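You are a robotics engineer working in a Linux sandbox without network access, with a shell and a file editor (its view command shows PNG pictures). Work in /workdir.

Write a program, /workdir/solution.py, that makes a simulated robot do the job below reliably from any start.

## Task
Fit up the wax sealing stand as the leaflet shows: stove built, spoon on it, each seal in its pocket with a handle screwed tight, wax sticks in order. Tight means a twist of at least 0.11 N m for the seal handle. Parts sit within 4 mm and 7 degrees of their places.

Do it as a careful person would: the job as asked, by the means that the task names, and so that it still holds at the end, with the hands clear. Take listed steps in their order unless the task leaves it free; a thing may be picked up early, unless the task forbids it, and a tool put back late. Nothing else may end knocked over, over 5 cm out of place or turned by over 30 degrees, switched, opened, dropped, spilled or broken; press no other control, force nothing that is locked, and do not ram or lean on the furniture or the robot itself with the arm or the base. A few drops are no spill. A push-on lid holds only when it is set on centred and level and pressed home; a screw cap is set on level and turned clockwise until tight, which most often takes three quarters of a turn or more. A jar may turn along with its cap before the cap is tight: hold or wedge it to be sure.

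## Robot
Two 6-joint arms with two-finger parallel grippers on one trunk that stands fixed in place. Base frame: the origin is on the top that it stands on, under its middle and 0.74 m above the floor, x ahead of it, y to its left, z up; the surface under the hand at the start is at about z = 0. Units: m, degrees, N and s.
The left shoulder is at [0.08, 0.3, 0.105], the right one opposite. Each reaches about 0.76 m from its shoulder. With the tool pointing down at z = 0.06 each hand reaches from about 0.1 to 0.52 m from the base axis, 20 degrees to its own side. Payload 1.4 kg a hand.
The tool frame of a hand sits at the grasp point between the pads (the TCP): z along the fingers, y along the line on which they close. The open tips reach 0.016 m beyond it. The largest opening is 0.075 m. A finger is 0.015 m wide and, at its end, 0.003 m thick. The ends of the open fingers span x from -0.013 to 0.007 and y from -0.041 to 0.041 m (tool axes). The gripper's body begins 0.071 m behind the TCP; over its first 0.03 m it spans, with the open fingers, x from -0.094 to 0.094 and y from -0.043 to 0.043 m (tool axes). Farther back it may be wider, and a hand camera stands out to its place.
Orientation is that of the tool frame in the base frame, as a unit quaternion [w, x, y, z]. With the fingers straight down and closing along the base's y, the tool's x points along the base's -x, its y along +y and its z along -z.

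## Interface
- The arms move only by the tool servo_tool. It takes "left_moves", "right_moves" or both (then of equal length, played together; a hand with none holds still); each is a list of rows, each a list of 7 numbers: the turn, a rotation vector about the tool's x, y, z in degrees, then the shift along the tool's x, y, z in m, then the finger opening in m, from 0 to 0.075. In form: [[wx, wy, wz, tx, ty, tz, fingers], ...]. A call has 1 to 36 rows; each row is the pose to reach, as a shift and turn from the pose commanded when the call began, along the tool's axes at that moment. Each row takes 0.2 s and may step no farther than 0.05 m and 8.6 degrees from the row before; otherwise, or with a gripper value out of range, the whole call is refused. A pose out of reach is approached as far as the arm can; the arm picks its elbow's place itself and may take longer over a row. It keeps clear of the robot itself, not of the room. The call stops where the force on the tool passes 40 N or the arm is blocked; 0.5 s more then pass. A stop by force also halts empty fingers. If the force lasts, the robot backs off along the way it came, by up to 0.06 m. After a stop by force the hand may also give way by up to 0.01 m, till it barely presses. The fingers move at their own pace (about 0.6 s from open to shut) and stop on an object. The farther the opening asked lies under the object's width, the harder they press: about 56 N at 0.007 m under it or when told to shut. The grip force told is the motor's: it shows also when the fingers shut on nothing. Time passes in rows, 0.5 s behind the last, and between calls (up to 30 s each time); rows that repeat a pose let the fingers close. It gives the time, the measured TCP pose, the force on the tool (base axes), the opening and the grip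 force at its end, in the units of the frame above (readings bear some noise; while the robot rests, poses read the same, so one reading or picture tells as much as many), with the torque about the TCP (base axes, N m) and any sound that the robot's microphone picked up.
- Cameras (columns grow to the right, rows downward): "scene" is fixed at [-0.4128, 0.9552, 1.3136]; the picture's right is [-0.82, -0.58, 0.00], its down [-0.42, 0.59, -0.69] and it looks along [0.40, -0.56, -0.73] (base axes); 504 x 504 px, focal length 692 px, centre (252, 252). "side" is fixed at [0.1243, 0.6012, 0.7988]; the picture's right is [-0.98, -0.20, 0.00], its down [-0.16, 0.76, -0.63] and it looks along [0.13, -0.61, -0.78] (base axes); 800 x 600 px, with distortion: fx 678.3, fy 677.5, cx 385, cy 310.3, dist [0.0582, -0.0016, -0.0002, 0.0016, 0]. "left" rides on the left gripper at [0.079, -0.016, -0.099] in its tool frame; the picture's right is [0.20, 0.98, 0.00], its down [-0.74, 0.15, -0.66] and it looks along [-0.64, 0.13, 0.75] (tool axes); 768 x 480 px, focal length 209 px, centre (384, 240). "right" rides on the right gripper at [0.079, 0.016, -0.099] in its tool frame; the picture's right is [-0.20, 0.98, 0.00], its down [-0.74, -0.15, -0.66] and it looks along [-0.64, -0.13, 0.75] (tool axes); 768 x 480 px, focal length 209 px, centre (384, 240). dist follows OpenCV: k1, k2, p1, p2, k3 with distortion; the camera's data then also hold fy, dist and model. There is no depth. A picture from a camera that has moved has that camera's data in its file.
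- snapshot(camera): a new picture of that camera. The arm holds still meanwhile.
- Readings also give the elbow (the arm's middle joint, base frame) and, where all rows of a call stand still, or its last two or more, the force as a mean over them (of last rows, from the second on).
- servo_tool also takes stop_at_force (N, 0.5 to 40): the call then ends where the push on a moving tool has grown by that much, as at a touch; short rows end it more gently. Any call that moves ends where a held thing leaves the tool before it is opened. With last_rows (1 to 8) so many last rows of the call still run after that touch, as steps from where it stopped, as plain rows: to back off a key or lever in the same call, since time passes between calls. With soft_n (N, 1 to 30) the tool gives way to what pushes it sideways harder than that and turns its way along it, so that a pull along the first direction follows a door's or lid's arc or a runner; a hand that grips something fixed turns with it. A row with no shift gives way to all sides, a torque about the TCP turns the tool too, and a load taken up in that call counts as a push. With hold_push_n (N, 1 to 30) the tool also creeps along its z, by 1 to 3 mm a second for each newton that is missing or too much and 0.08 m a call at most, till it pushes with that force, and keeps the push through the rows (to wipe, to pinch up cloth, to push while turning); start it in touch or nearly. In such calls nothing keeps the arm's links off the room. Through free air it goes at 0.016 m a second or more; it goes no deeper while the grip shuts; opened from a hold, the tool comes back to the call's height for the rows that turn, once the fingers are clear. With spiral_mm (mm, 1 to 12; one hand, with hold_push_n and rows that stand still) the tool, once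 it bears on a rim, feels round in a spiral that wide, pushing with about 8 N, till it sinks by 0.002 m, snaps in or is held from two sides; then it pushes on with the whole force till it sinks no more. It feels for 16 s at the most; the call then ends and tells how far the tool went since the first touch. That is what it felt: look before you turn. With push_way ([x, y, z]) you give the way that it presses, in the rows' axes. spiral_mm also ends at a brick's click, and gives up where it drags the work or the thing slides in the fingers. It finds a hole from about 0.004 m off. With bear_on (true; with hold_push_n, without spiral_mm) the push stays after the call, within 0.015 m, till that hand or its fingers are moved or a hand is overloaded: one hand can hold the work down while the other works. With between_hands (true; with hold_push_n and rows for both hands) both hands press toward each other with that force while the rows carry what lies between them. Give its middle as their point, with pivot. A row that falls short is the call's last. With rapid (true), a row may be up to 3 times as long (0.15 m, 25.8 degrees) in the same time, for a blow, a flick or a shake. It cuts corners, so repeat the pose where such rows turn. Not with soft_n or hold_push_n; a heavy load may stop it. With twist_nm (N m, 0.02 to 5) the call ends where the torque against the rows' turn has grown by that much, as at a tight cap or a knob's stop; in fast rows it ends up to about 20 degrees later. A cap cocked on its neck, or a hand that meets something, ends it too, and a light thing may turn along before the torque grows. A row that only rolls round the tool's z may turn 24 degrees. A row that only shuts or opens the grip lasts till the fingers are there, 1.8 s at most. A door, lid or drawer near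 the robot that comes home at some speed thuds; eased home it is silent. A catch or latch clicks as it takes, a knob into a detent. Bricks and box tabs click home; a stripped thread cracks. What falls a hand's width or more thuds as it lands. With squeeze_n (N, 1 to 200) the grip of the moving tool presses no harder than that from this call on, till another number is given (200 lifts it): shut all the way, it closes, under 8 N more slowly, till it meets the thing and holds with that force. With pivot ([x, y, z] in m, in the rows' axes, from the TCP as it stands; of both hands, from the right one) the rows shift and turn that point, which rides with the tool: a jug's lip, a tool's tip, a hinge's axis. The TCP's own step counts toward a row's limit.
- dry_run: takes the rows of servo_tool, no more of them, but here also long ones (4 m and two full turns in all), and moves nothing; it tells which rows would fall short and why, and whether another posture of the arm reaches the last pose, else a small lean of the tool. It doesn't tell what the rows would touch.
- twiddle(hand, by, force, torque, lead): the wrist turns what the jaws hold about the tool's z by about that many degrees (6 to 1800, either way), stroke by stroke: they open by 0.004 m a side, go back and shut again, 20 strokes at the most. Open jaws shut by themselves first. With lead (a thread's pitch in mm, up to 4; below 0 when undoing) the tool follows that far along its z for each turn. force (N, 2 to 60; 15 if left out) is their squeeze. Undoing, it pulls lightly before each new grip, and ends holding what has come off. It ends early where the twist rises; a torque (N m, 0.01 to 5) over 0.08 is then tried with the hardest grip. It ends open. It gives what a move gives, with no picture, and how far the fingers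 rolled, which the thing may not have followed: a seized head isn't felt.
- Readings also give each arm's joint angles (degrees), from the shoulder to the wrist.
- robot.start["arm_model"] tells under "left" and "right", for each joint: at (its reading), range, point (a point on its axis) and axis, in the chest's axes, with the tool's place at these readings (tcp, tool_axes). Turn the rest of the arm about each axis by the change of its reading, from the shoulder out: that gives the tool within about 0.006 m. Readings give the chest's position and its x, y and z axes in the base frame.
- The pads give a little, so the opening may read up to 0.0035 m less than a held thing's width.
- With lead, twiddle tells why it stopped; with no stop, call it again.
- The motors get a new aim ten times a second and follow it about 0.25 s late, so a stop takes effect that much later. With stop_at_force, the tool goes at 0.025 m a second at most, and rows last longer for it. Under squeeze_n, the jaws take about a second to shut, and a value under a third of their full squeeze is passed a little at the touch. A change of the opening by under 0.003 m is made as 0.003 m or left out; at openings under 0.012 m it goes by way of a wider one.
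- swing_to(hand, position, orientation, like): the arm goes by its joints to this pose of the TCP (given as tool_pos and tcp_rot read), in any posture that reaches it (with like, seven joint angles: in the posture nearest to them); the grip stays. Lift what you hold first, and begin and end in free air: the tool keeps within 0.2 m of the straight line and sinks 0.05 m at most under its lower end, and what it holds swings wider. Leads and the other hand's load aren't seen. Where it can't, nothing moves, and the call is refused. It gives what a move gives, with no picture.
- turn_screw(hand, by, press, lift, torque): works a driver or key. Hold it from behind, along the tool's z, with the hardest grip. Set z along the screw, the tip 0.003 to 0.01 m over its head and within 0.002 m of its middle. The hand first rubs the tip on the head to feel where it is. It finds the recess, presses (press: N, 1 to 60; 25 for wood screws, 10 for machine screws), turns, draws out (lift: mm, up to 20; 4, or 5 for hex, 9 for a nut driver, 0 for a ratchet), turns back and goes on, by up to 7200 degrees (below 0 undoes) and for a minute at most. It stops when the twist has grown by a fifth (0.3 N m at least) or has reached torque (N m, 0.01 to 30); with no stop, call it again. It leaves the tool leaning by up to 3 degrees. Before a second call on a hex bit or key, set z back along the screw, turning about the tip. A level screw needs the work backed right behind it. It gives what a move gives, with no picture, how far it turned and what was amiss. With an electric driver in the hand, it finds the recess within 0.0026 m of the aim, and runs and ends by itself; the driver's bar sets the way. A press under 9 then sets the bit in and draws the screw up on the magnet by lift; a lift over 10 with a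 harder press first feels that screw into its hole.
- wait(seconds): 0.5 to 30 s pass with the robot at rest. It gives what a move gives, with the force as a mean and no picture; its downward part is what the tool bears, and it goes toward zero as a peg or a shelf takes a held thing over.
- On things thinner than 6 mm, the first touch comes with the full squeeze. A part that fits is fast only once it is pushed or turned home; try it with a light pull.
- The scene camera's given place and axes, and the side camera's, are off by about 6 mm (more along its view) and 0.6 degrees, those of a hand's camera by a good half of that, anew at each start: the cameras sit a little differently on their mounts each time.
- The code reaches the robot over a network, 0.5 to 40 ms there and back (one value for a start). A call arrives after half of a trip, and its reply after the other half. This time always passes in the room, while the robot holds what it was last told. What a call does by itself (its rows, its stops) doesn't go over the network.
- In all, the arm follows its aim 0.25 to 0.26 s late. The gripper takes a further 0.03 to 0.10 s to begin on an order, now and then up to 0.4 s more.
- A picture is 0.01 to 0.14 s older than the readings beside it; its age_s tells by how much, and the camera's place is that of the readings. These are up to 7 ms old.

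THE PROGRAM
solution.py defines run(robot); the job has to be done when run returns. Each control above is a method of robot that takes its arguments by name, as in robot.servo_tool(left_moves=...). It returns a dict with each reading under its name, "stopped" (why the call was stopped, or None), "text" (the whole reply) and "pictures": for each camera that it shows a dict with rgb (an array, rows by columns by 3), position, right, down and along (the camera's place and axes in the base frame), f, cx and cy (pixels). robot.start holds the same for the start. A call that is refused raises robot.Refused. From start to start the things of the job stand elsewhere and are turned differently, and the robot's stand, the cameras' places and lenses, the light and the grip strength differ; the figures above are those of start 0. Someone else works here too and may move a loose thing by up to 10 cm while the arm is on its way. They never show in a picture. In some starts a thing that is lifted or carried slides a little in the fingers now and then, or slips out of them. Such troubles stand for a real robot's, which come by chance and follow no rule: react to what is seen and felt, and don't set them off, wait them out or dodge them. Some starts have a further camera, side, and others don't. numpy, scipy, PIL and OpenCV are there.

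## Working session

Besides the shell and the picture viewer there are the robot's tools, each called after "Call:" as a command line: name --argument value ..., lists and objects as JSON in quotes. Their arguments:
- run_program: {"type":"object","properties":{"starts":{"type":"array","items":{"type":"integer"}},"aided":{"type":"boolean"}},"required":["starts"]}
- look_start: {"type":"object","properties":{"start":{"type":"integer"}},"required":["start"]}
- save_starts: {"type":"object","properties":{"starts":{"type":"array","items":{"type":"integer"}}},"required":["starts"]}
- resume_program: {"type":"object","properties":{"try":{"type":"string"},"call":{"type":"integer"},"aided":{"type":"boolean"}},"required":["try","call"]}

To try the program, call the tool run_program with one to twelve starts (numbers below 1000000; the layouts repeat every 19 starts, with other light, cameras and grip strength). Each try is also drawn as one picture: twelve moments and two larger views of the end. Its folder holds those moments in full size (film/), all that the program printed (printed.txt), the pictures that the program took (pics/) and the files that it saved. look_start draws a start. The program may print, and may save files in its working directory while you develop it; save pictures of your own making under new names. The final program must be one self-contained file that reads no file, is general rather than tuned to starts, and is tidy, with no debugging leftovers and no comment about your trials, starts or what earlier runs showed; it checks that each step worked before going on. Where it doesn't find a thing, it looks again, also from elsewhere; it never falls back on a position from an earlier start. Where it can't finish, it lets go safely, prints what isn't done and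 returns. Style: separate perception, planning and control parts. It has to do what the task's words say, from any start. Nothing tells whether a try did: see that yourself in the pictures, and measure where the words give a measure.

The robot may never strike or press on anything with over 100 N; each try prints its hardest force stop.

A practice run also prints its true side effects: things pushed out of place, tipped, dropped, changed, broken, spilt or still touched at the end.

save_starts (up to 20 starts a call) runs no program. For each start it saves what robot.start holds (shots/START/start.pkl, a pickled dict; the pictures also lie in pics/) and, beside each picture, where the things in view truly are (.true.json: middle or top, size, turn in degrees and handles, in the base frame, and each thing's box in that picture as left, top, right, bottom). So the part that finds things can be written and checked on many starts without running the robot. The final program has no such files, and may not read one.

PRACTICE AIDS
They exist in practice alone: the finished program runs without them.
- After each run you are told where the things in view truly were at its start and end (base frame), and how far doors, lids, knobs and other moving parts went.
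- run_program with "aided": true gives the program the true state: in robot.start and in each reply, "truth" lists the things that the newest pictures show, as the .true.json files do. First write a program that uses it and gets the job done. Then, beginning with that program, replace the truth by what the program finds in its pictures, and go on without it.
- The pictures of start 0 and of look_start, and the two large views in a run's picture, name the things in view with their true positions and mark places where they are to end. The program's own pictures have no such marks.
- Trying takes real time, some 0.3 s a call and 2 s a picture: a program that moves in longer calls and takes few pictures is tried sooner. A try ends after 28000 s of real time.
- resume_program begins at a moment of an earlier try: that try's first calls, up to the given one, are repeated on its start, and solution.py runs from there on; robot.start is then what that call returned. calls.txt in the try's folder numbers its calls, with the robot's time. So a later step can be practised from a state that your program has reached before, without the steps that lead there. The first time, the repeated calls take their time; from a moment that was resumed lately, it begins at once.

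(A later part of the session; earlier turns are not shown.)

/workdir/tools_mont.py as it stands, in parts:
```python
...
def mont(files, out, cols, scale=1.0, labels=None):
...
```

```bash
cd /workdir; cat src/00_head.py src/10_things.py src/20_picture.py src/40_kin.py
```

```text
"""Fit up the wax sealing stand as its leaflet shows.

All poses are 4x4 matrices in the cell frame: the origin lies on the table under the middle of the stand, x points
away from the robot, z up. Every hand-camera picture is located in that frame from the stand's edges and the board's
grid, which also calibrates the arms.

Parts of this file: geometry, the things of the job, perception, planning, control, the job's steps.
"""
import itertools
from dataclasses import dataclass, field

import cv2
import numpy as np
from scipy.spatial.transform import Rotation

# ======================================================================================================== geometry

X, Y, Z = np.eye(3)
rad, deg = np.radians, np.degrees


def unit(v):
    return v / (np.linalg.norm(v, axis=-1, keepdims=True) + 1e-12)


def wrap(angle, period=2 * np.pi):
    return (angle + period / 2) % period - period / 2


def rot(vector):
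    """Rotation matrices of one or many rotation vectors."""
    vector = np.asarray(vector, float)
    return cv2.Rodrigues(vector)[0] if vector.ndim == 1 else Rotation.from_rotvec(vector).as_matrix()


def spin(axis, angle):
    return rot(np.multiply.outer(angle, axis))


def rotvec(matrix):
    return Rotation.from_matrix(matrix).as_rotvec()


def frame(position=(0, 0, 0), rotation=np.eye(3)):
    position, rotation = np.asarray(position, float), np.asarray(rotation, float)
    pose = np.zeros(np.broadcast_shapes(position.shape[:-1], rotation.shape[:-2]) + (4, 4))
    pose[..., :3, :3], pose[..., :3, 3], pose[..., 3, 3] = rotation, position, 1
    return pose


def inv(pose):
    return np.linalg.inv(pose)


def carry(pose, points):
    """Points given in a frame, seen from outside it."""
    return np.asarray(points) @ pose[:3, :3].T + pose[:3, 3]


def shifted(pose, offset):
    return frame(pose[..., :3, 3] + offset, pose[..., :3, :3])


def turned(pose, vector, about):
    return frame(about, rot(vector)) @ frame(-np.asarray(about)) @ pose


def nudged(pose, step):
    """The pose shifted by step[:3] and turned about its own origin by step[3:], both in outer axes."""
    return frame(pose[:3, 3] + step[:3], rot(step[3:]) @ pose[:3, :3])


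def gap(pose, origin):
    """The step that nudges origin to pose."""
    return np.r_[pose[:3, 3] - origin[:3, 3], rotvec(pose[:3, :3] @ origin[:3, :3].T)]


def tool_pose(position, yaw=0.0, pitch=0.0, lean=0.0):
    """Fingers down; pitch swings them outward along the yaw direction, lean swings them sideways."""
    return frame(position, spin(Z, yaw) @ spin(X, lean) @ spin(Y, -np.asarray(pitch)) @ np.diag([-1.0, 1, -1]))


def heading(vector):
    return np.arctan2(vector[..., 1], vector[..., 0])


def angle_between(a, b):
    return np.arccos(np.clip(np.sum(unit(a) * unit(b), axis=-1), -1, 1))


def ring(a, b=None, count=24, start=0.0):
    """Corners of a polygon on an ellipse, anticlockwise."""
    t = start + np.arange(count) * 2 * np.pi / count
    return np.c_[a * np.cos(t), (b or a) * np.sin(t)]


def rectangle(a, b=None):
    return np.array([[1, 1], [-1, 1], [-1, -1], [1, -1]]) * [a, b or a]


def at_height(corners, z):
    return np.c_[corners, np.full(len(corners), z)]


def along_edges(corners, step, closed=True, margin=0.0):
    """Points on a polyline's edges, about a step apart, and the directions there."""
    corners = np.asarray(corners, float)
    points, directions = [], []
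    for a, b in zip(corners, np.roll(corners, -1, 0) if closed else corners[1:]):
        direction = unit(b - a)
        a, b = a + margin * direction, b - margin * direction
        count = max(1, round(np.linalg.norm(b - a) / step))
        points.append(a + np.outer((np.arange(count) + 0.5) / count, b - a))
        directions.append(np.tile(direction, (count, 1)))
    return np.vstack(points), np.vstack(directions)


# =========================================================================================== the things of the job

BOARD_TOP, STAND_TOP = 0.009, 0.039
BOARD = rectangle(0.165, 0.38) + [-0.06, 0]
STAND = rectangle(0.068, 0.14)
GRID = 0.02
STOVE = np.array([0.025, 0.04])
LEG_HOLES = STOVE + ring(0.0265, count=3, start=rad(-90))
STICK_HOLES = {'red': np.array([-0.044, 0.112]), 'green': np.array([-0.044, 0.072]), 'blue': np.array([-0.044, 0.032])}
POCKETS = {'square': np.array([0.036, -0.04]), 'hexagon': np.array([0.036, -0.106]), 'oval': np.array([-0.032, -0.073])}
OPENINGS = ([ring(0.0195) + STOVE, rectangle(0.0113) + POCKETS['square'],
             ring(0.015, count=6, start=rad(30)) + POCKETS['hexagon'], ring(0.0103, 0.0167, 18) + POCKETS['oval']]
            + [ring(0.0042, count=8) + hole for hole in LEG_HOLES]
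            + [rectangle(0.0058) + hole for hole in STICK_HOLES.values()])

FULL_OPENING = 0.075
# A fingertip's outline as the hand camera sees it, and the finger's hull: tool x, distance outward of the pad, tool z.
FINGER_OUTLINE = 1e-3 * np.array([[-22.6, -0.4, -6.9], [-3.5, -0.9, 13.9], [6.5, -0.5, 14.9], [7.5, 1.7, 14.2],
                                  [7.6, 6.4, -12.5], [7.7, 16.3, -36.5]])
FINGER_HULLS = [1e-3 * np.array([[-3.5, 0, 14.5], [7.5, 0, 14.8], [7.5, 1.8, 14.4], [7.6, 6.4, -12.5], [7.6, 0, -12.5],
                                 [-27, 0, -12.5]]),
                1e-3 * np.array([[7.6, 6.4, -12.5], [7.6, 0, -12.5], [-27, 0, -12.5], [8, 0, -66], [8, 30, -66],
                                 [-70, 0, -66], [-70, 30, -66]])]


def on_finger(points, side, opening):
    return np.c_[points[:, 0], side * (points[:, 1] + opening / 2), points[:, 2]]


# ====================================================================================================== perception

class Picture:
    """A hand camera's picture, with the camera's pose in the cell and in the tool."""

    def __init__(self, data, mount, opening):
        self.rgb = cv2.GaussianBlur(data['rgb'].astype(np.float32), (0, 0), 0.6)
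        self.focal, self.centre = data['f'], np.array([data['cx'], data['cy']]) - 0.5
        self.size = np.array(self.rgb.shape[1::-1])
        self.mount, self.opening, self.pose = mount, opening, None
        self.blueness = (self.rgb[..., 2] - self.rgb[..., 0]) / (self.rgb.mean(2) + 10)
        self.brightness = np.log(self.rgb[..., 0] + self.rgb[..., 1] + 16)
        self.hand = np.zeros(self.rgb.shape[:2], np.uint8)
        for side, hull in itertools.product((-1, 1), FINGER_HULLS):
            self.fill(self.hand, self.project(on_finger(hull, side, opening), mount))
        body = np.array(list(itertools.product((-0.08, 0.0), (-0.06, 0.06), (-0.064, -0.1))))
        self.fill(self.hand, self.project(body, mount))
        self.free = cv2.erode(1 - self.hand, np.ones((9, 9)))

    @staticmethod
    def fill(mask, pixels):
        corners = np.clip(pixels * 16, -1e6, 1e6).round().astype(np.int32)
        cv2.fillConvexPoly(mask, cv2.convexHull(corners), 1, shift=4)

    def project(self, points, pose=None):
        pose = self.pose if pose is None else pose
        local = (points - pose[:3, 3]) @ pose[:3, :3]
        return self.focal * local[..., :2] / np.maximum(local[..., 2:], 1e-3) + self.centre

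    def on_level(self, pixels, z):
        """Where the rays through pixels meet a level plane."""
        rays = np.c_[(np.atleast_2d(pixels) - self.centre) / self.focal, np.ones(len(np.atleast_2d(pixels)))]
        rays = rays @ self.pose[:3, :3].T
        return self.pose[:3, 3] + rays * (z - self.pose[2, 3]) / np.minimum(rays[:, 2:], -1e-3)

    def within(self, mask, pixels):
        index = pixels.round().astype(int)
        inside = ((index > 4) & (index < self.size - 5)).all(1)
        inside[inside] = mask[index[inside, 1], index[inside, 0]] > 0
        return inside

    def edge_frames(self, points, directions, pose):
        """Pixels of edge points, the edges' directions in the picture, and pixels per metre along them."""
        pixels = self.project(points, pose)
        tangents = (self.project(points + 1e-4 * directions, pose) - pixels) / 1e-4
        return pixels, unit(tangents), np.linalg.norm(tangents, axis=1)

    def misfit(self, pose, points, seen, normals):
        """Pixel distances of points from their seen edges, and how a nudge of the camera changes them."""
        offsets = points - pose[:3, 3]
        local = offsets @ pose[:3, :3]
        plane = local[:, :2] / local[:, 2:]
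        slope = np.c_[normals, -np.sum(normals * plane, 1)] * (self.focal / local[:, 2:]) @ pose[:3, :3].T
        return np.sum((self.focal * plane + self.centre - seen) * normals, 1), -np.c_[slope, np.cross(offsets, slope)]


def normals_of(tangents):
    return np.c_[tangents[:, 1], -tangents[:, 0]]


def profiles(image, pixels, tangents, across, along=(-0.8, 0.0, 0.8)):
    """The image's values across edges, averaged along them: edge x place x channel."""
    along = np.broadcast_to(along, (len(pixels), np.shape(along)[-1]))
    places = (pixels[:, None, None] + tangents[:, None, None] * along[:, :, None, None]
              + normals_of(tangents)[:, None, None] * across[:, None]).astype(np.float32)
    values = cv2.remap(image, places.reshape(len(pixels), -1, 2), None, cv2.INTER_LINEAR, None, cv2.BORDER_REPLICATE)
    return values.reshape(places.shape[:3] + (-1,)).mean(1)


def peaks(places, strengths):
    """Place and height of each row's peak; the height is 0 where the row only rises toward an end."""
    k = np.clip(strengths.argmax(1), 1, strengths.shape[1] - 2)
    before, top, after = (strengths[np.arange(len(k)), k + i] for i in (-1, 0, 1))
    fraction = np.clip(0.5 * (before - after) / np.minimum(before - 2 * top + after, -1e-9), -1, 1)
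    return places[k] + fraction * (places[1] - places[0]), np.where(top >= np.maximum(before, after), top, 0)


def find_steps(image, pixels, tangents, reach, relative=True):
    """The strongest colour step across each predicted edge: its pixel and its strength."""
    across = np.arange(-reach - 1, reach + 1.01, 0.5)
    values = profiles(image, pixels, tangents, across)
    steps = np.linalg.norm(values[:, 2:] - values[:, :-2], axis=2)
    offsets, strengths = peaks(across[1:-1], steps / (values.mean((1, 2))[:, None] + 15) if relative else steps)
    return pixels + normals_of(tangents) * offsets[:, None], strengths


def find_lines(image, pixels, tangents, reach, lengths):
    """The brightest thin line across each predicted one: its pixel and its strength."""
    across = np.arange(-reach - 2.5, reach + 2.51, 0.5)
    values = profiles(image, pixels, tangents, across, np.outer(lengths, np.linspace(-0.5, 0.5, 11)))[..., 0]
    left, right = values[:, 4:-4] - values[:, :-8], values[:, 4:-4] - values[:, 8:]
    offsets, strengths = peaks(across[4:-4], 0.5 * np.minimum(left, right) + 0.25 * (left + right))
    return pixels + normals_of(tangents) * offsets[:, None], strengths


def robust_weights(errors, reach):
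    scale = max(reach, 0.4)
    return 1 / (1 + (errors / scale) ** 2) ** (2 if scale < 1 else 1) / max(scale, 0.6) ** 2


def fit_mount(pictures, mount):
    """Where the camera truly sits in the tool, from the outlines of the open fingers."""
    outlines = [along_edges(on_finger(FINGER_OUTLINE, side, pictures[0].opening)[::side], 0.003, False, 0.0005)
                for side in (-1, 1)]
    points, directions = (np.vstack(column) for column in zip(*outlines))
    mean = np.mean([picture.rgb for picture in pictures], 0)
    picture = pictures[0]

    def contrast(pose):
        pixels, tangents, _ = picture.edge_frames(points, directions, pose)
        values = profiles(mean, pixels, tangents, np.array([-2.5, 2.5]), [0.0])
        return np.minimum(np.linalg.norm(values[:, 0] - values[:, 1], axis=1), 30).sum()

    spread = np.linspace(-0.008, 0.008, 9)
    mount = max((shifted(mount, step) for step in itertools.product(spread, spread, 1.2 * spread)), key=contrast)
    for reach in (4, 3, 2, 2):
        pixels, tangents, _ = picture.edge_frames(points, directions, mount)
        seen, strengths = find_steps(mean, pixels, tangents, reach)
        for _ in range(3):
            errors, slopes = picture.misfit(mount, points, seen, normals_of(tangents))
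            weighted = slopes[:, :3].T * (robust_weights(errors, reach / 4) * (strengths > 0.04))
            mount = shifted(mount, -np.linalg.solve(weighted @ slopes[:, :3] + 1e4 * np.eye(3), weighted @ errors))
    return mount


class Landmarks:
    """The edges of the stand and the board and the board's grid lines, by which pictures are located."""

    OPENING, RIM, BORDER, LINE = range(4)

    def __init__(self):
        groups = [(along_edges(at_height(corners, STAND_TOP), 0.004), self.OPENING) for corners in OPENINGS]
        groups.append((along_edges(at_height(STAND, STAND_TOP), 0.008, margin=0.01), self.RIM))
        groups.append((along_edges(at_height(BOARD, BOARD_TOP), 0.012), self.BORDER))
        xs, ys = np.arange(-0.21, 0.1, GRID), np.arange(-0.36, 0.37, GRID)
        lines = [[(x, ys[0]), (x, ys[-1])] for x in xs] + [[(xs[0], y), (xs[-1], y)] for y in ys]
        groups += [(along_edges(at_height(line, BOARD_TOP), GRID, False), self.LINE) for line in lines]
        self.points, self.directions = (np.vstack([group[0][i] for group in groups]) for i in (0, 1))
        self.kinds = np.concatenate([np.full(len(group[0][0]), group[1]) for group in groups])

    def match(self, picture, pose, reach, mat):
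        """Landmarks in view, the pixels where they are seen, their normals, and whether they were found."""
        points, kinds = self.points, self.kinds
        pixels, tangents, scale = picture.edge_frames(points, self.directions, pose)
        rays = points - pose[:3, 3]
        distance = np.linalg.norm(rays, axis=1)
        crossing = pose[:2, 3] + rays[:, :2] * (STAND_TOP - pose[2, 3]) / np.minimum(rays[:, 2:], -1e-3)
        behind = (np.abs(crossing) < STAND[0]).all(1) | (np.abs(points[:, :2]) < STAND[0]).all(1)
        sideways = np.cross(self.directions, Z)
        spacing = np.abs(np.sum((picture.project(points + GRID * sideways, pose) - pixels) * normals_of(tangents), 1))
        usable = (picture.within(picture.free, pixels) & (rays @ pose[:3, 2] > 0.02) & (distance < 0.4)
                  & (-rays[:, 2] > 0.2 * distance) & ~(behind & (kinds >= self.BORDER))
                  & ((kinds != self.RIM) | (np.sum(rays * sideways, 1) > 0))
                  & ((kinds != self.LINE) | (picture.within(mat, pixels) & (spacing > max(8, 2 * reach)))))
        seen, found = pixels.copy(), np.zeros(len(points), bool)
        chosen = usable & (kinds <= self.RIM)
        if chosen.any():
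            seen[chosen], strengths = find_steps(picture.rgb, pixels[chosen], tangents[chosen], reach)
            found[chosen] = strengths > 0.08
        chosen = usable & (kinds == self.BORDER)
        if chosen.any():
            seen[chosen], strengths = find_steps(picture.blueness, pixels[chosen], tangents[chosen], reach, False)
            found[chosen] = strengths > 0.04
        chosen = usable & (kinds == self.LINE)
        if chosen.any():
            seen[chosen], strengths = find_lines(picture.brightness, pixels[chosen], tangents[chosen], reach,
                                                 0.75 * GRID * scale[chosen])
            found[chosen] = (strengths > 0.006) & (strengths < 0.2)
        return points[usable], seen[usable], normals_of(tangents[usable]), found[usable], kinds[usable]

    def locate(self, picture, guess, covariance, attempts=1):
        """The camera's pose, the information on it, and how many landmarks of each kind agree with it."""
        mat = cv2.erode((picture.blueness > 0.12).astype(np.uint8), np.ones((7, 7)))
        stiffness, draws = np.linalg.inv(covariance), np.random.default_rng(0)
        wide = np.sqrt(np.trace(covariance[3:, 3:])) > rad(1)
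        results = []
        for attempt in range(attempts):
            pose = nudged(guess, draws.multivariate_normal(np.zeros(6), covariance)) if attempt else guess
            for reach in (8, 6, 4, 3, 3) if wide else (5, 3, 2):
                points, seen, normals, found, kinds = self.match(picture, pose, reach, mat)
                for scale in (reach / 2, reach / 4, reach / 6):
                    errors, slopes = picture.misfit(pose, points, seen, normals)
                    weighted = slopes.T * (robust_weights(errors, scale) * found)
                    information = weighted @ slopes
                    pull = weighted @ errors + stiffness @ gap(pose, guess)
                    pose = nudged(pose, -np.linalg.solve(information + stiffness, pull))
            counts = np.bincount(kinds[found & (np.abs(errors) < 0.7)], minlength=4)
            step = gap(pose, guess)
            results.append((counts @ [2, 2, 2, 1] - 2 * step @ stiffness @ step, pose, information, counts))
        return max(results, key=lambda result: result[0])[1:]


# ======================================================================================================== planning

class Kinematics:
    """One arm's joints as the robot reads them. Joint vectors hold the six moving joints, in radians."""

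    MOVING = [0, 1, 3, 4, 5, 6]
    UPRIGHT = rad([0, 0, 90, 90, 90, 0])

    def __init__(self, model, chest):
        self.limits = rad(model['range'])[self.MOVING].T
        self.rest = rad(model['at'])[self.MOVING]
        self.points = np.array(model['point'])[self.MOVING] + chest
        self.axes = unit(np.array(model['axis'])[self.MOVING])
        self.tool = frame(np.add(model['tcp'], chest), Rotation.from_matrix(np.transpose(model['tool_axes'])).as_matrix())
        tool, points, axes = self.forward(self.UPRIGHT)
        self.base, self.shoulder = points[0, :2], np.array([points[1, 0] - points[0, 0], points[1, 2]])
        self.signs = np.round([axes[0, 2], axes[4, 0], axes[5, 2]])
        forearm = points[3] - points[2]
        self.upper, self.fore = np.linalg.norm(points[2] - points[1]), np.linalg.norm(forearm)
        self.bend = np.arctan2(forearm[2], forearm[0])
        self.neck = points[3, 2] - points[4, 2]
        self.wrist = carry(inv(tool), [points[5, 0], points[5, 1], points[4, 2]])

    def forward(self, joints):
        """The tool's pose, and a point on and the direction of each joint's axis."""
        moved, points, axes = np.eye(4), [], []
        for point, axis, angle in zip(self.points, self.axes, joints - self.rest):
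            points.append(carry(moved, point))
            axes.append(moved[:3, :3] @ axis)
            moved = moved @ turned(np.eye(4), axis * angle, point)
        return moved @ self.tool, np.array(points), np.array(axes)

    def inverse(self, poses):
        """Joint vectors for tool poses (NaN beyond reach), and the frames of the wrist's middle link."""
        wrist = poses[..., :3, :3] @ self.wrist + poses[..., :3, 3]
        azimuth = heading(wrist[..., :2] - self.base)
        local = spin(Z, -azimuth) @ poses[..., :3, :3]
        pitch = np.arctan2(local[..., 0, 2], -local[..., 2, 2])
        lean = np.arcsin(np.clip(local[..., 1, 2], -1, 1))
        roll = heading((spin(X, -lean) @ spin(Y, pitch) @ local)[..., :, 0] * -1)
        out = np.linalg.norm(wrist[..., :2] - self.base, axis=-1) - self.neck * np.sin(pitch) - self.shoulder[0]
        up = wrist[..., 2] + self.neck * np.cos(pitch) - self.shoulder[1]
        with np.errstate(invalid='ignore'):
            elbow = np.arccos((out ** 2 + up ** 2 - self.upper ** 2 - self.fore ** 2) / (2 * self.upper * self.fore))
        shoulder = np.arctan2(out, up) - np.arctan2(self.fore * np.sin(elbow), self.upper + self.fore * np.cos(elbow))
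        joints = np.stack([self.signs[0] * azimuth, shoulder, elbow + self.bend,
                           np.pi - pitch - shoulder - elbow - self.bend,
                           np.pi / 2 + self.signs[1] * lean, self.signs[2] * roll], -1)
        return joints, frame(wrist, spin(Z, azimuth) @ spin(Y, -pitch))

    def room(self, joints):
        """How far the joint nearest to a limit is from it; negative out of reach."""
        return np.nan_to_num(np.minimum(joints - self.limits[0], self.limits[1] - joints).min(-1), nan=-1.0)
```

```bash
cd /workdir; cat dev.py tools_cam.py tools_mont.py errm.py errm2.py loc_run.py; cat solution.py
```

```text
import pickle, time
class Logged:
    def __init__(s,robot): s._r=robot; s.log=[('start',{},robot.start)]; s.start=robot.start; s.Refused=robot.Refused
    def __getattr__(s,n):
        f=getattr(s._r,n)
        def g(**k):
            r=f(**k); s.log.append((n,k,r)); return r
        return g
    def save(s): pickle.dump(s.log,open('log.pkl','wb'))
import numpy as np, cv2, json, pickle
def project(cam, P):
    P=np.atleast_2d(np.asarray(P,float))
    d=P-np.array(cam['position'])
    x=d@np.array(cam['right']); y=d@np.array(cam['down']); z=d@np.array(cam['along'])
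    x=x/z;y=y/z
    if 'dist' in cam and cam['dist'] is not None:
        k1,k2,p1,p2,k3=cam['dist']; r2=x*x+y*y
        k=1+k1*r2+k2*r2**2+k3*r2**3
        x,y=x*k+2*p1*x*y+p2*(r2+2*x*x), y*k+p1*(r2+2*y*y)+2*p2*x*y
    return np.stack([cam['f']*x+cam['cx'], cam.get('fy',cam['f'])*y+cam['cy']],-1)
def ortho(cam, img, o, ex, ey, w, h):
    u,v=np.meshgrid(np.arange(w),np.arange(h))
    P=np.array(o)+u[...,None]*np.array(ex)+v[...,None]*np.array(ey)
    q=project(cam,P.reshape(-1,3)).reshape(h,w,2).astype(np.float32)
    return cv2.remap(img,q[...,0]-0.5,q[...,1]-0.5,cv2.INTER_CUBIC)
def truth(i):
    import glob
    T={}
    for f in glob.glob(f'/workdir/shots/{i}/pics/*.true.json'):
        for t in json.load(open(f))['things']:
            T[(t['name'],tuple(t['centre']))]=t
    return [T[k] for k in sorted(T)]
import sys, cv2, numpy as np, glob
def mont(files, out, cols, scale=1.0, labels=None):
    ims=[]
    for i,f in enumerate(files):
        im=cv2.imread(f) if isinstance(f,str) else f
        im=cv2.resize(im,None,fx=scale,fy=scale,interpolation=cv2.INTER_CUBIC if scale>1 else cv2.INTER_AREA)
        if labels: cv2.putText(im,str(labels[i]),(5,20),0,0.6,(0,255,255),2)
        ims.append(im)
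    h=max(i.shape[0] for i in ims); w=max(i.shape[1] for i in ims)
    rows=(len(ims)+cols-1)//cols
    M=np.zeros((rows*h,cols*w,3),np.uint8)
    for k,i in enumerate(ims):
        M[(k//cols)*h:(k//cols)*h+i.shape[0],(k%cols)*w:(k%cols)*w+i.shape[1]]=i
    cv2.imwrite(out,M)
from loc0 import *
from kin import Kin
np.set_printoptions(linewidth=200,suppress=True,precision=2)
def skew(v): return np.array([[0,-v[2],v[1]],[v[2],0,-v[0]],[-v[1],v[0],0]])
def feats(K,o):
    q=np.radians(o['q']);T,J,P=K.fk(q,True);c=o['T0'][:3,3]+o['S'];A=J[3:].T
    Jc=np.vstack([np.cross(A,c-P).T,A.T]);R=o['T0'][:3,:3]
    M=np.block([[R,np.zeros((3,3))],[np.zeros((3,3)),R]])
    # masses: (first joint index that carries it .. , mass, place)
    body=T[:3,3]+T[:3,:3]@[-.043,0,-.10]
    ms=[(1,1.4,(P[1]+P[2])/2),(2,1.0,(P[2]+P[3])/2),(3,.45,(P[3]+P[4])/2),(4,.4,P[5]),(5,.6,body)]
    tau=np.array([sum(A[i]@np.cross(p-P[i],[0,0,-9.81*m]) for k,m,p in ms if k>=i) for i in range(6)])
    return Jc,M,tau,c
if __name__=='__main__':
  for run in ['005_start0','005_start1','005_start6','005_start14']:
    am,out=pickle.load(open(f'tmp/loc_{run}.pkl','rb'))
    for h in ('left','right'):
        K=Kin(am[h]);O=[o for o in out if o['h']==h and sum(v[0] for v in o['st'].values())>90]
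        Fs=[feats(K,o) for o in O];Y=np.array([diff(o['T'],o['T0']) for o in O])
        W=np.array([1/.0007]*3+[1/.004]*3)
        for name in ['off','off+tau','off+tau+sign','+base']:
            X=[];pr=[.03]*6+[.003]*3+[.006]*3
            if 'tau' in name or name=='+base': pr+=[.01]*6
            if 'sign' in name or name=='+base': pr+=[.02]*6
            if name=='+base': pr+=[.003]*3+[.005]*3
            for Jc,M,tau,c in Fs:
                x=[Jc,M]
                if 'tau' in name or name=='+base': x.append(Jc*tau)
                if 'sign' in name or name=='+base': x.append(Jc*np.tanh(tau/.05))
                if name=='+base': x.append(np.block([[np.eye(3),-skew(c-K.pt[0])],[np.zeros((3,3)),np.eye(3)]]))
                X.append(np.hstack(x))
            X=np.array(X);w=np.ones(len(O))
            for it in range(5):
                A=(X*W[None,:,None]*w[:,None,None]).reshape(-1,X.shape[2]);b=(Y*W*w[:,None]).ravel()
                th=np.linalg.solve(A.T@A+np.diag(1/np.array(pr)**2),A.T@b);E=Y-X@th;w=1/np.sqrt(1+((E*W)**2).mean(1)/4)
            print(run,h,len(O),name,'rms mm',1.48*np.median(np.abs(E[:,:3]),0)*1e3,'deg',np.degrees(1.48*np.median(np.abs(E[:,3:]),0)),'max',np.abs(E[:,:3]).max()*1e3)
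            if name=='off+tau+sign': print('    off',np.degrees(th[:6]),'mount',th[6:9]*1e3,np.degrees(th[9:12]),'\n    tau',np.degrees(th[12:18]),'sign',np.degrees(th[18:24]))
from errm import *
for run in ['005_start0','005_start1','005_start6','005_start14']:
    am,out=pickle.load(open(f'tmp/loc_{run}.pkl','rb'))
    for h in ('left','right'):
        K=Kin(am[h]);O=[o for o in out if o['h']==h]
        prev=np.degrees(K.at)
        for o in O: o['dir']=np.tanh((o['q']-prev)/.5);prev=o['q']
        O=[o for o in O if sum(v[0] for v in o['st'].values())>90]
        Fs=[feats(K,o) for o in O];Y=np.array([diff(o['T'],o['T0']) for o in O])
        W=np.array([1/.0005]*3+[1/.003]*3)
        for name in ['base','dir','sign','len']:
            X=[];pr=[.03]*6+[.003]*3+[.006]*3+[.01]*6+[.01]*3+[.01]*3
            if name!='base': pr+=[.01]*6 if name!='len' else [.003]*2+[.02]*6
            for o,(Jc,M,tau,c) in zip(O,Fs):
                x=[Jc,M,Jc*tau,np.block([[np.eye(3),-skew(c-K.pt[0])],[np.zeros((3,3)),np.eye(3)]])]
                if name=='dir': x.append(Jc*o['dir'])
                if name=='sign': x.append(Jc*np.tanh(tau/.03))
                if name=='len':
                    P=K.fk(np.radians(o['q']),True)[2];x.append(np.array([np.r_[(P[k+1]-P[k])/.26,0,0,0] for k in(1,2)]).T);x.append(Jc*(np.radians(o['q'])-K.at))
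                X.append(np.hstack(x))
            X=np.array(X);w=np.ones(len(O))
            for it in range(25):
                A=(X*W[None,:,None]*w[:,None,None]).reshape(-1,X.shape[2]);b=(Y*W*w[:,None]).ravel()
                th=np.linalg.solve(A.T@A+np.diag(1/np.array(pr)**2),A.T@b);E=Y-X@th;w=1/(1+((E*W)**2).mean(1)/9)
            g=np.abs(E[:,:3]).max(1)<.005
            print(run,h,g.sum(),len(g),name,'rms',np.sqrt((E[g,:3]**2).mean(0))*1e3,np.degrees(np.sqrt((E[g,3:]**2).mean(0))), np.degrees(th[24:]) if name in('dir','sign') else (th[24:26]*1e3,th[26:]*100) if name=='len' else (th[18:21]*1e3,np.degrees(th[21:24]),np.degrees(th[:6]),np.degrees(th[12:18])))
from loc0 import *
import sys,time
np.set_printoptions(linewidth=200,suppress=True,precision=2)
for run in sys.argv[1:]:
    L=pickle.load(open(f'runs/{run}/log.pkl','rb'))
    S=np.array([t['centre'] for t in L[0][2]['truth'] if t['name']=='sealing stand'][0])*[1,1,0]
    out=[]
    for j,(n,k,r) in enumerate(L):
        if n=='servo_tool': last=r
        if n=='snapshot' and k['camera']!='side':
            h=k['camera'];c=r['pictures'][h];T0=camT(c);T0[:3,3]-=S;t=time.time()
            pic=Pic(c,h,last[h+'_opening']);b=localize(pic,T0,np.diag([.006]*3+[.03]*3)**2,25)
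            if b is None: print(j,'fail');continue
            d=diff(b[2],T0)
            out.append(dict(j=j,h=h,T0=T0,T=b[2],H=b[4],st=b[5],q=np.array(last[h+'_joint angles'])[[0,1,3,4,5,6]],r={k:v for k,v in last.items() if k!='truth'},S=S))
            if j<40 and run==sys.argv[1]: print(j,h,b[1],b[5],round(b[6],2),d[:3]*1e3,np.degrees(d[3:]),round(time.time()-t,2))
    pickle.dump((L[0][2]['arm_model'],out),open(f'tmp/loc_{run}.pkl','wb'))
import sys; sys.path.insert(0,'/workdir')
from kin import *
from dev import Logged
def meas(r,h):
    T=np.eye(4);T[:3,3]=r[h+'_tool_pos'];T[:3,:3]=Rot.from_quat(r[h+'_tcp_rot'],scalar_first=True).as_matrix();return T
def run(robot):
    robot=Logged(robot); H=('left','right')
    S=np.array([t['centre'] for t in robot.start['truth'] if t['name']=='sealing stand'][0])
    cmd={h:meas(robot.start,h) for h in H}
    K={h:Kin(robot.start['arm_model'][h]) for h in H}
    def go(Ts,op):
        n=3;Ds={}
        for h in H:
            D=np.linalg.inv(cmd[h])@Ts[h]; w=Rot.from_matrix(D[:3,:3]).as_rotvec(degrees=True);Ds[h]=(w,D[:3,3])
            n=int(max(n,np.ceil(np.linalg.norm(D[:3,3])/0.03),np.ceil(np.linalg.norm(w)/7)))
        a={}
        for h in H:
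            w,t=Ds[h];rows=[[float(x) for x in (*(w*k/n),*(t*k/n),op)] for k in range(1,n+1)]; a[h+'_moves']=rows+rows[-1:]; cmd[h]=Ts[h]
        r=robot.servo_tool(**a)
    rng=np.random.default_rng(int(abs(S[0]*1e3+S[1]*1e4)))
    def sample(h,side):
        sg=1 if h=='left' else -1
        while True:
            y=rng.uniform(*side[h]); x=rng.uniform(0.22,S[0]+0.02); z=rng.uniform(0.135,0.17) if (h=='left' or y>S[1]+0.03) else rng.uniform(0.09,0.15)
            az=np.degrees(np.arctan2(y-sg*0.3,x-0.06))
            T=pose([x,y,z],az+np.clip(rng.normal()*30,-70,70),rng.uniform(-12,38),rng.normal()*5)
            q,ok=K[h].ik(T)
            if ok and (q>K[h].rng[:,0]+0.06).all() and (q<K[h].rng[:,1]-0.06).all(): return T
    for k in range(36):
        side={'left':(S[1]-0.02,S[1]+0.12),'right':(S[1]-0.36,S[1]-0.3)} if k<18 else {'left':(S[1]+0.22,S[1]+0.3),'right':(S[1]-0.2,S[1]-0.06)}
        op=[.075,.075,.04,.02,.008,0][k%6]
        if k%3==2:
            Ts={h:cmd[h].copy() for h in H}
            for h in H: Ts[h][:3,3]+=rng.normal(size=3)*[.008,.008,.003]
        else: Ts={h:sample(h,side) for h in H}
        go(Ts,op)
        for h in H: robot.snapshot(camera=h)
        if k%4==0: robot.snapshot(camera='side')
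    robot.save()
```

View /workdir/start0/pics/000_scene.png

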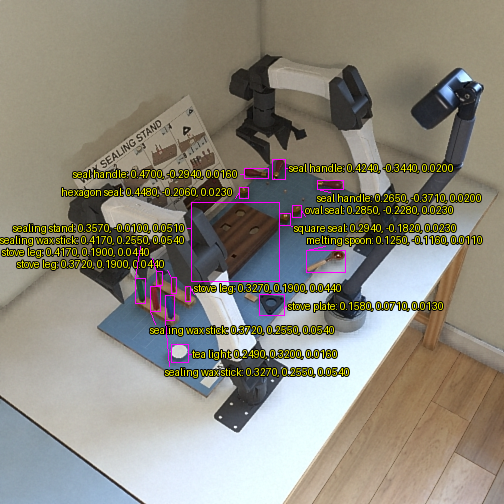

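View /workdir/start0/pics/000_side.png

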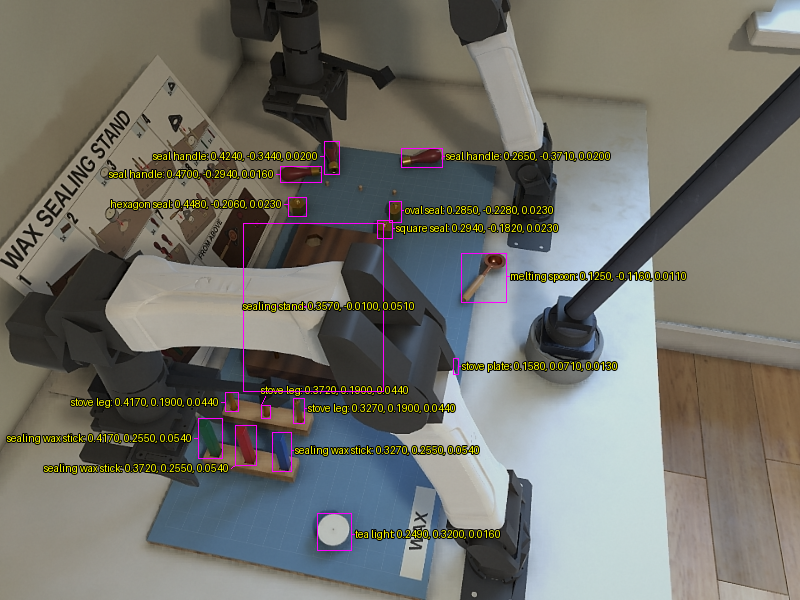

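```bash
cd /workdir; ls runs runs/003_start0 runs/003_start0/pics tmp pics | head -150; cat shots/0/pics/000_right.true.json | head -c 3000
```

```text
pics:

runs:
002_start13
003_start0
004_start0
004_start1
005_start0
005_start1
005_start14
005_start6

runs/003_start0:
calls.txt
film
film.png
log.pkl
pics
printed.txt
solution.py

runs/003_start0/pics:
000_left.json
000_left.png
000_right.json
000_right.png
000_scene.json
000_scene.png
000_side.json
000_side.png
002_left.json
002_left.png
004_left.json
004_left.png
006_left.json
006_left.png
009_left.json
009_left.png
011_left.json
011_left.png
013_left.json
013_left.png
015_left.json
015_left.png
018_left.json
018_left.png
020_left.json
020_left.png
022_left.json
022_left.png
025_right.json
025_right.png
027_right.json
027_right.png
029_right.json
029_right.png
031_right.json
031_right.png
034_right.json
034_right.png
036_right.json
036_right.png
038_right.json
038_right.png
041_right.json
041_right.png
043_right.json
043_right.png

tmp:
ba.pkl
fing.pkl
l1.txt
leaf2.png
leaf6.png
loc_005_start0.pkl
loc_005_start1.pkl
loc_005_start14.pkl
loc_005_start6.pkl
m.png
m1.png
m2.png
m3.png
m4.png
{"time_s": 0.0, "things": [{"name": "tea light", "centre": [0.249, 0.32, 0.016], "size": [0.038, 0.038, 0.014], "yaw": -78.0, "tilt": 0, "foot_top_z": [0.009, 0.024]}, {"name": "stove leg", "centre": [0.327, 0.19, 0.044], "size": [0.008, 0.008, 0.069], "yaw": -90.0, "tilt": 0, "foot_top_z": [0.009, 0.078]}, {"name": "stove leg", "centre": [0.372, 0.19, 0.044], "size": [0.008, 0.008, 0.069], "yaw": -90.0, "tilt": 0, "foot_top_z": [0.009, 0.078]}, {"name": "stove leg", "centre": [0.417, 0.19, 0.044], "size": [0.008, 0.008, 0.069], "yaw": -90.0, "tilt": 0, "foot_top_z": [0.009, 0.078]}, {"name": "stove plate", "centre": [0.158, 0.071,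 0.013], "size": [0.055, 0.061, 0.008], "yaw": -123.0, "tilt": 0, "foot_top_z": [0.009, 0.017]}, {"name": "melting spoon", "centre": [0.125, -0.116, 0.011], "size": [0.119, 0.034, 0.018], "yaw": -111.0, "tilt": 2, "foot_top_z": [-0.001, 0.023]}, {"name": "square seal", "centre": [0.294, -0.182, 0.023], "size": [0.022, 0.022, 0.027], "yaw": 8.0, "tilt": 0, "foot_top_z": [0.009, 0.036], "box": [492, 0, 507, 7]}, {"name": "hexagon seal", "centre": [0.448, -0.206, 0.023], "size": [0.029, 0.025, 0.027], "yaw": 130.0, "tilt": 0, "foot_top_z": [0.009, 0.036], "box": [455, 179, 485, 208]}, {"name": "oval seal", "centre": [0.285, -0.228, 0.023], "size": [0.033, 0.02, 0.027], "yaw": 86.0, "tilt": 0, "foot_top_z": [0.009, 0.036], "box": [422, 0, 442, 3]}, {"name": "sealing wax stick", "centre": [0.372, 0.255, 0.054], "size": [0.011, 0.011, 0.09], "yaw": -90.0, "tilt": 0, "foot_top_z": [0.009, 0.099]}, {"name": "sealing wax stick", "centre": [0.417, 0.255, 0.054], "size": [0.011, 0.011, 0.09], "yaw": -90.0, "tilt": 0, "foot_top_z": [0.009, 0.099]}, {"name": "sealing wax stick", "centre": [0.327, 0.255, 0.054], "size": [0.011, 0.011, 0.09], "yaw": -90.0, "tilt": 0, "foot_top_z": [0.009, 0.099]}, {"name": "seal handle", "centre": [0.424, -0.344, 0.02], "size": [0.026, 0.026, 0.071], "yaw": 30.0, "tilt": 85, "foot_top_z": [0.0, 0.041], "box": [317, 178, 374, 223]}, {"name": "seal handle", "centre": [0.47, -0.294, 0.016], "size": [0.026, 0.026, 0.071], "yaw": -48.0, "tilt": 97, "foot_top_z": [-0.004, 0.035], "box": [377, 197, 412, 244]}, {"name": "seal handle", "centre": [0.265, -0.371, 0.02], "size": [0.026, 0.026, 0.071], "yaw": -54.0, "tilt": 84, "foot_top_z": [0.0, 0.041], "box": [190, 0, 278, 72]}, {"name": "sealing stand", "centre": [0.357, -0.01, 0.051], "size": [0.28, 0.136, 0.084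], "yaw": -90.0, "tilt": 0, "foot_top_z": [0.009, 0.093], "box": [525, 0, 768, 169]}]}
```

```bash
cd /workdir; python -c "
from tools_mont import *
f=sorted(glob.glob('runs/003_start0/pics/0*_left.png'))[1:]+sorted(glob.glob('runs/003_start0/pics/0*_right.png'))[1:]
print(len(f))
mont(f[:6],'tmp/a.png',2,1.0,f[:6]); mont(f[6:12],'tmp/b.png',2,1.0,f[6:12]); mont(f[12:],'tmp/c.png',2,1.0,f[12:])
"
```

```text
19
```

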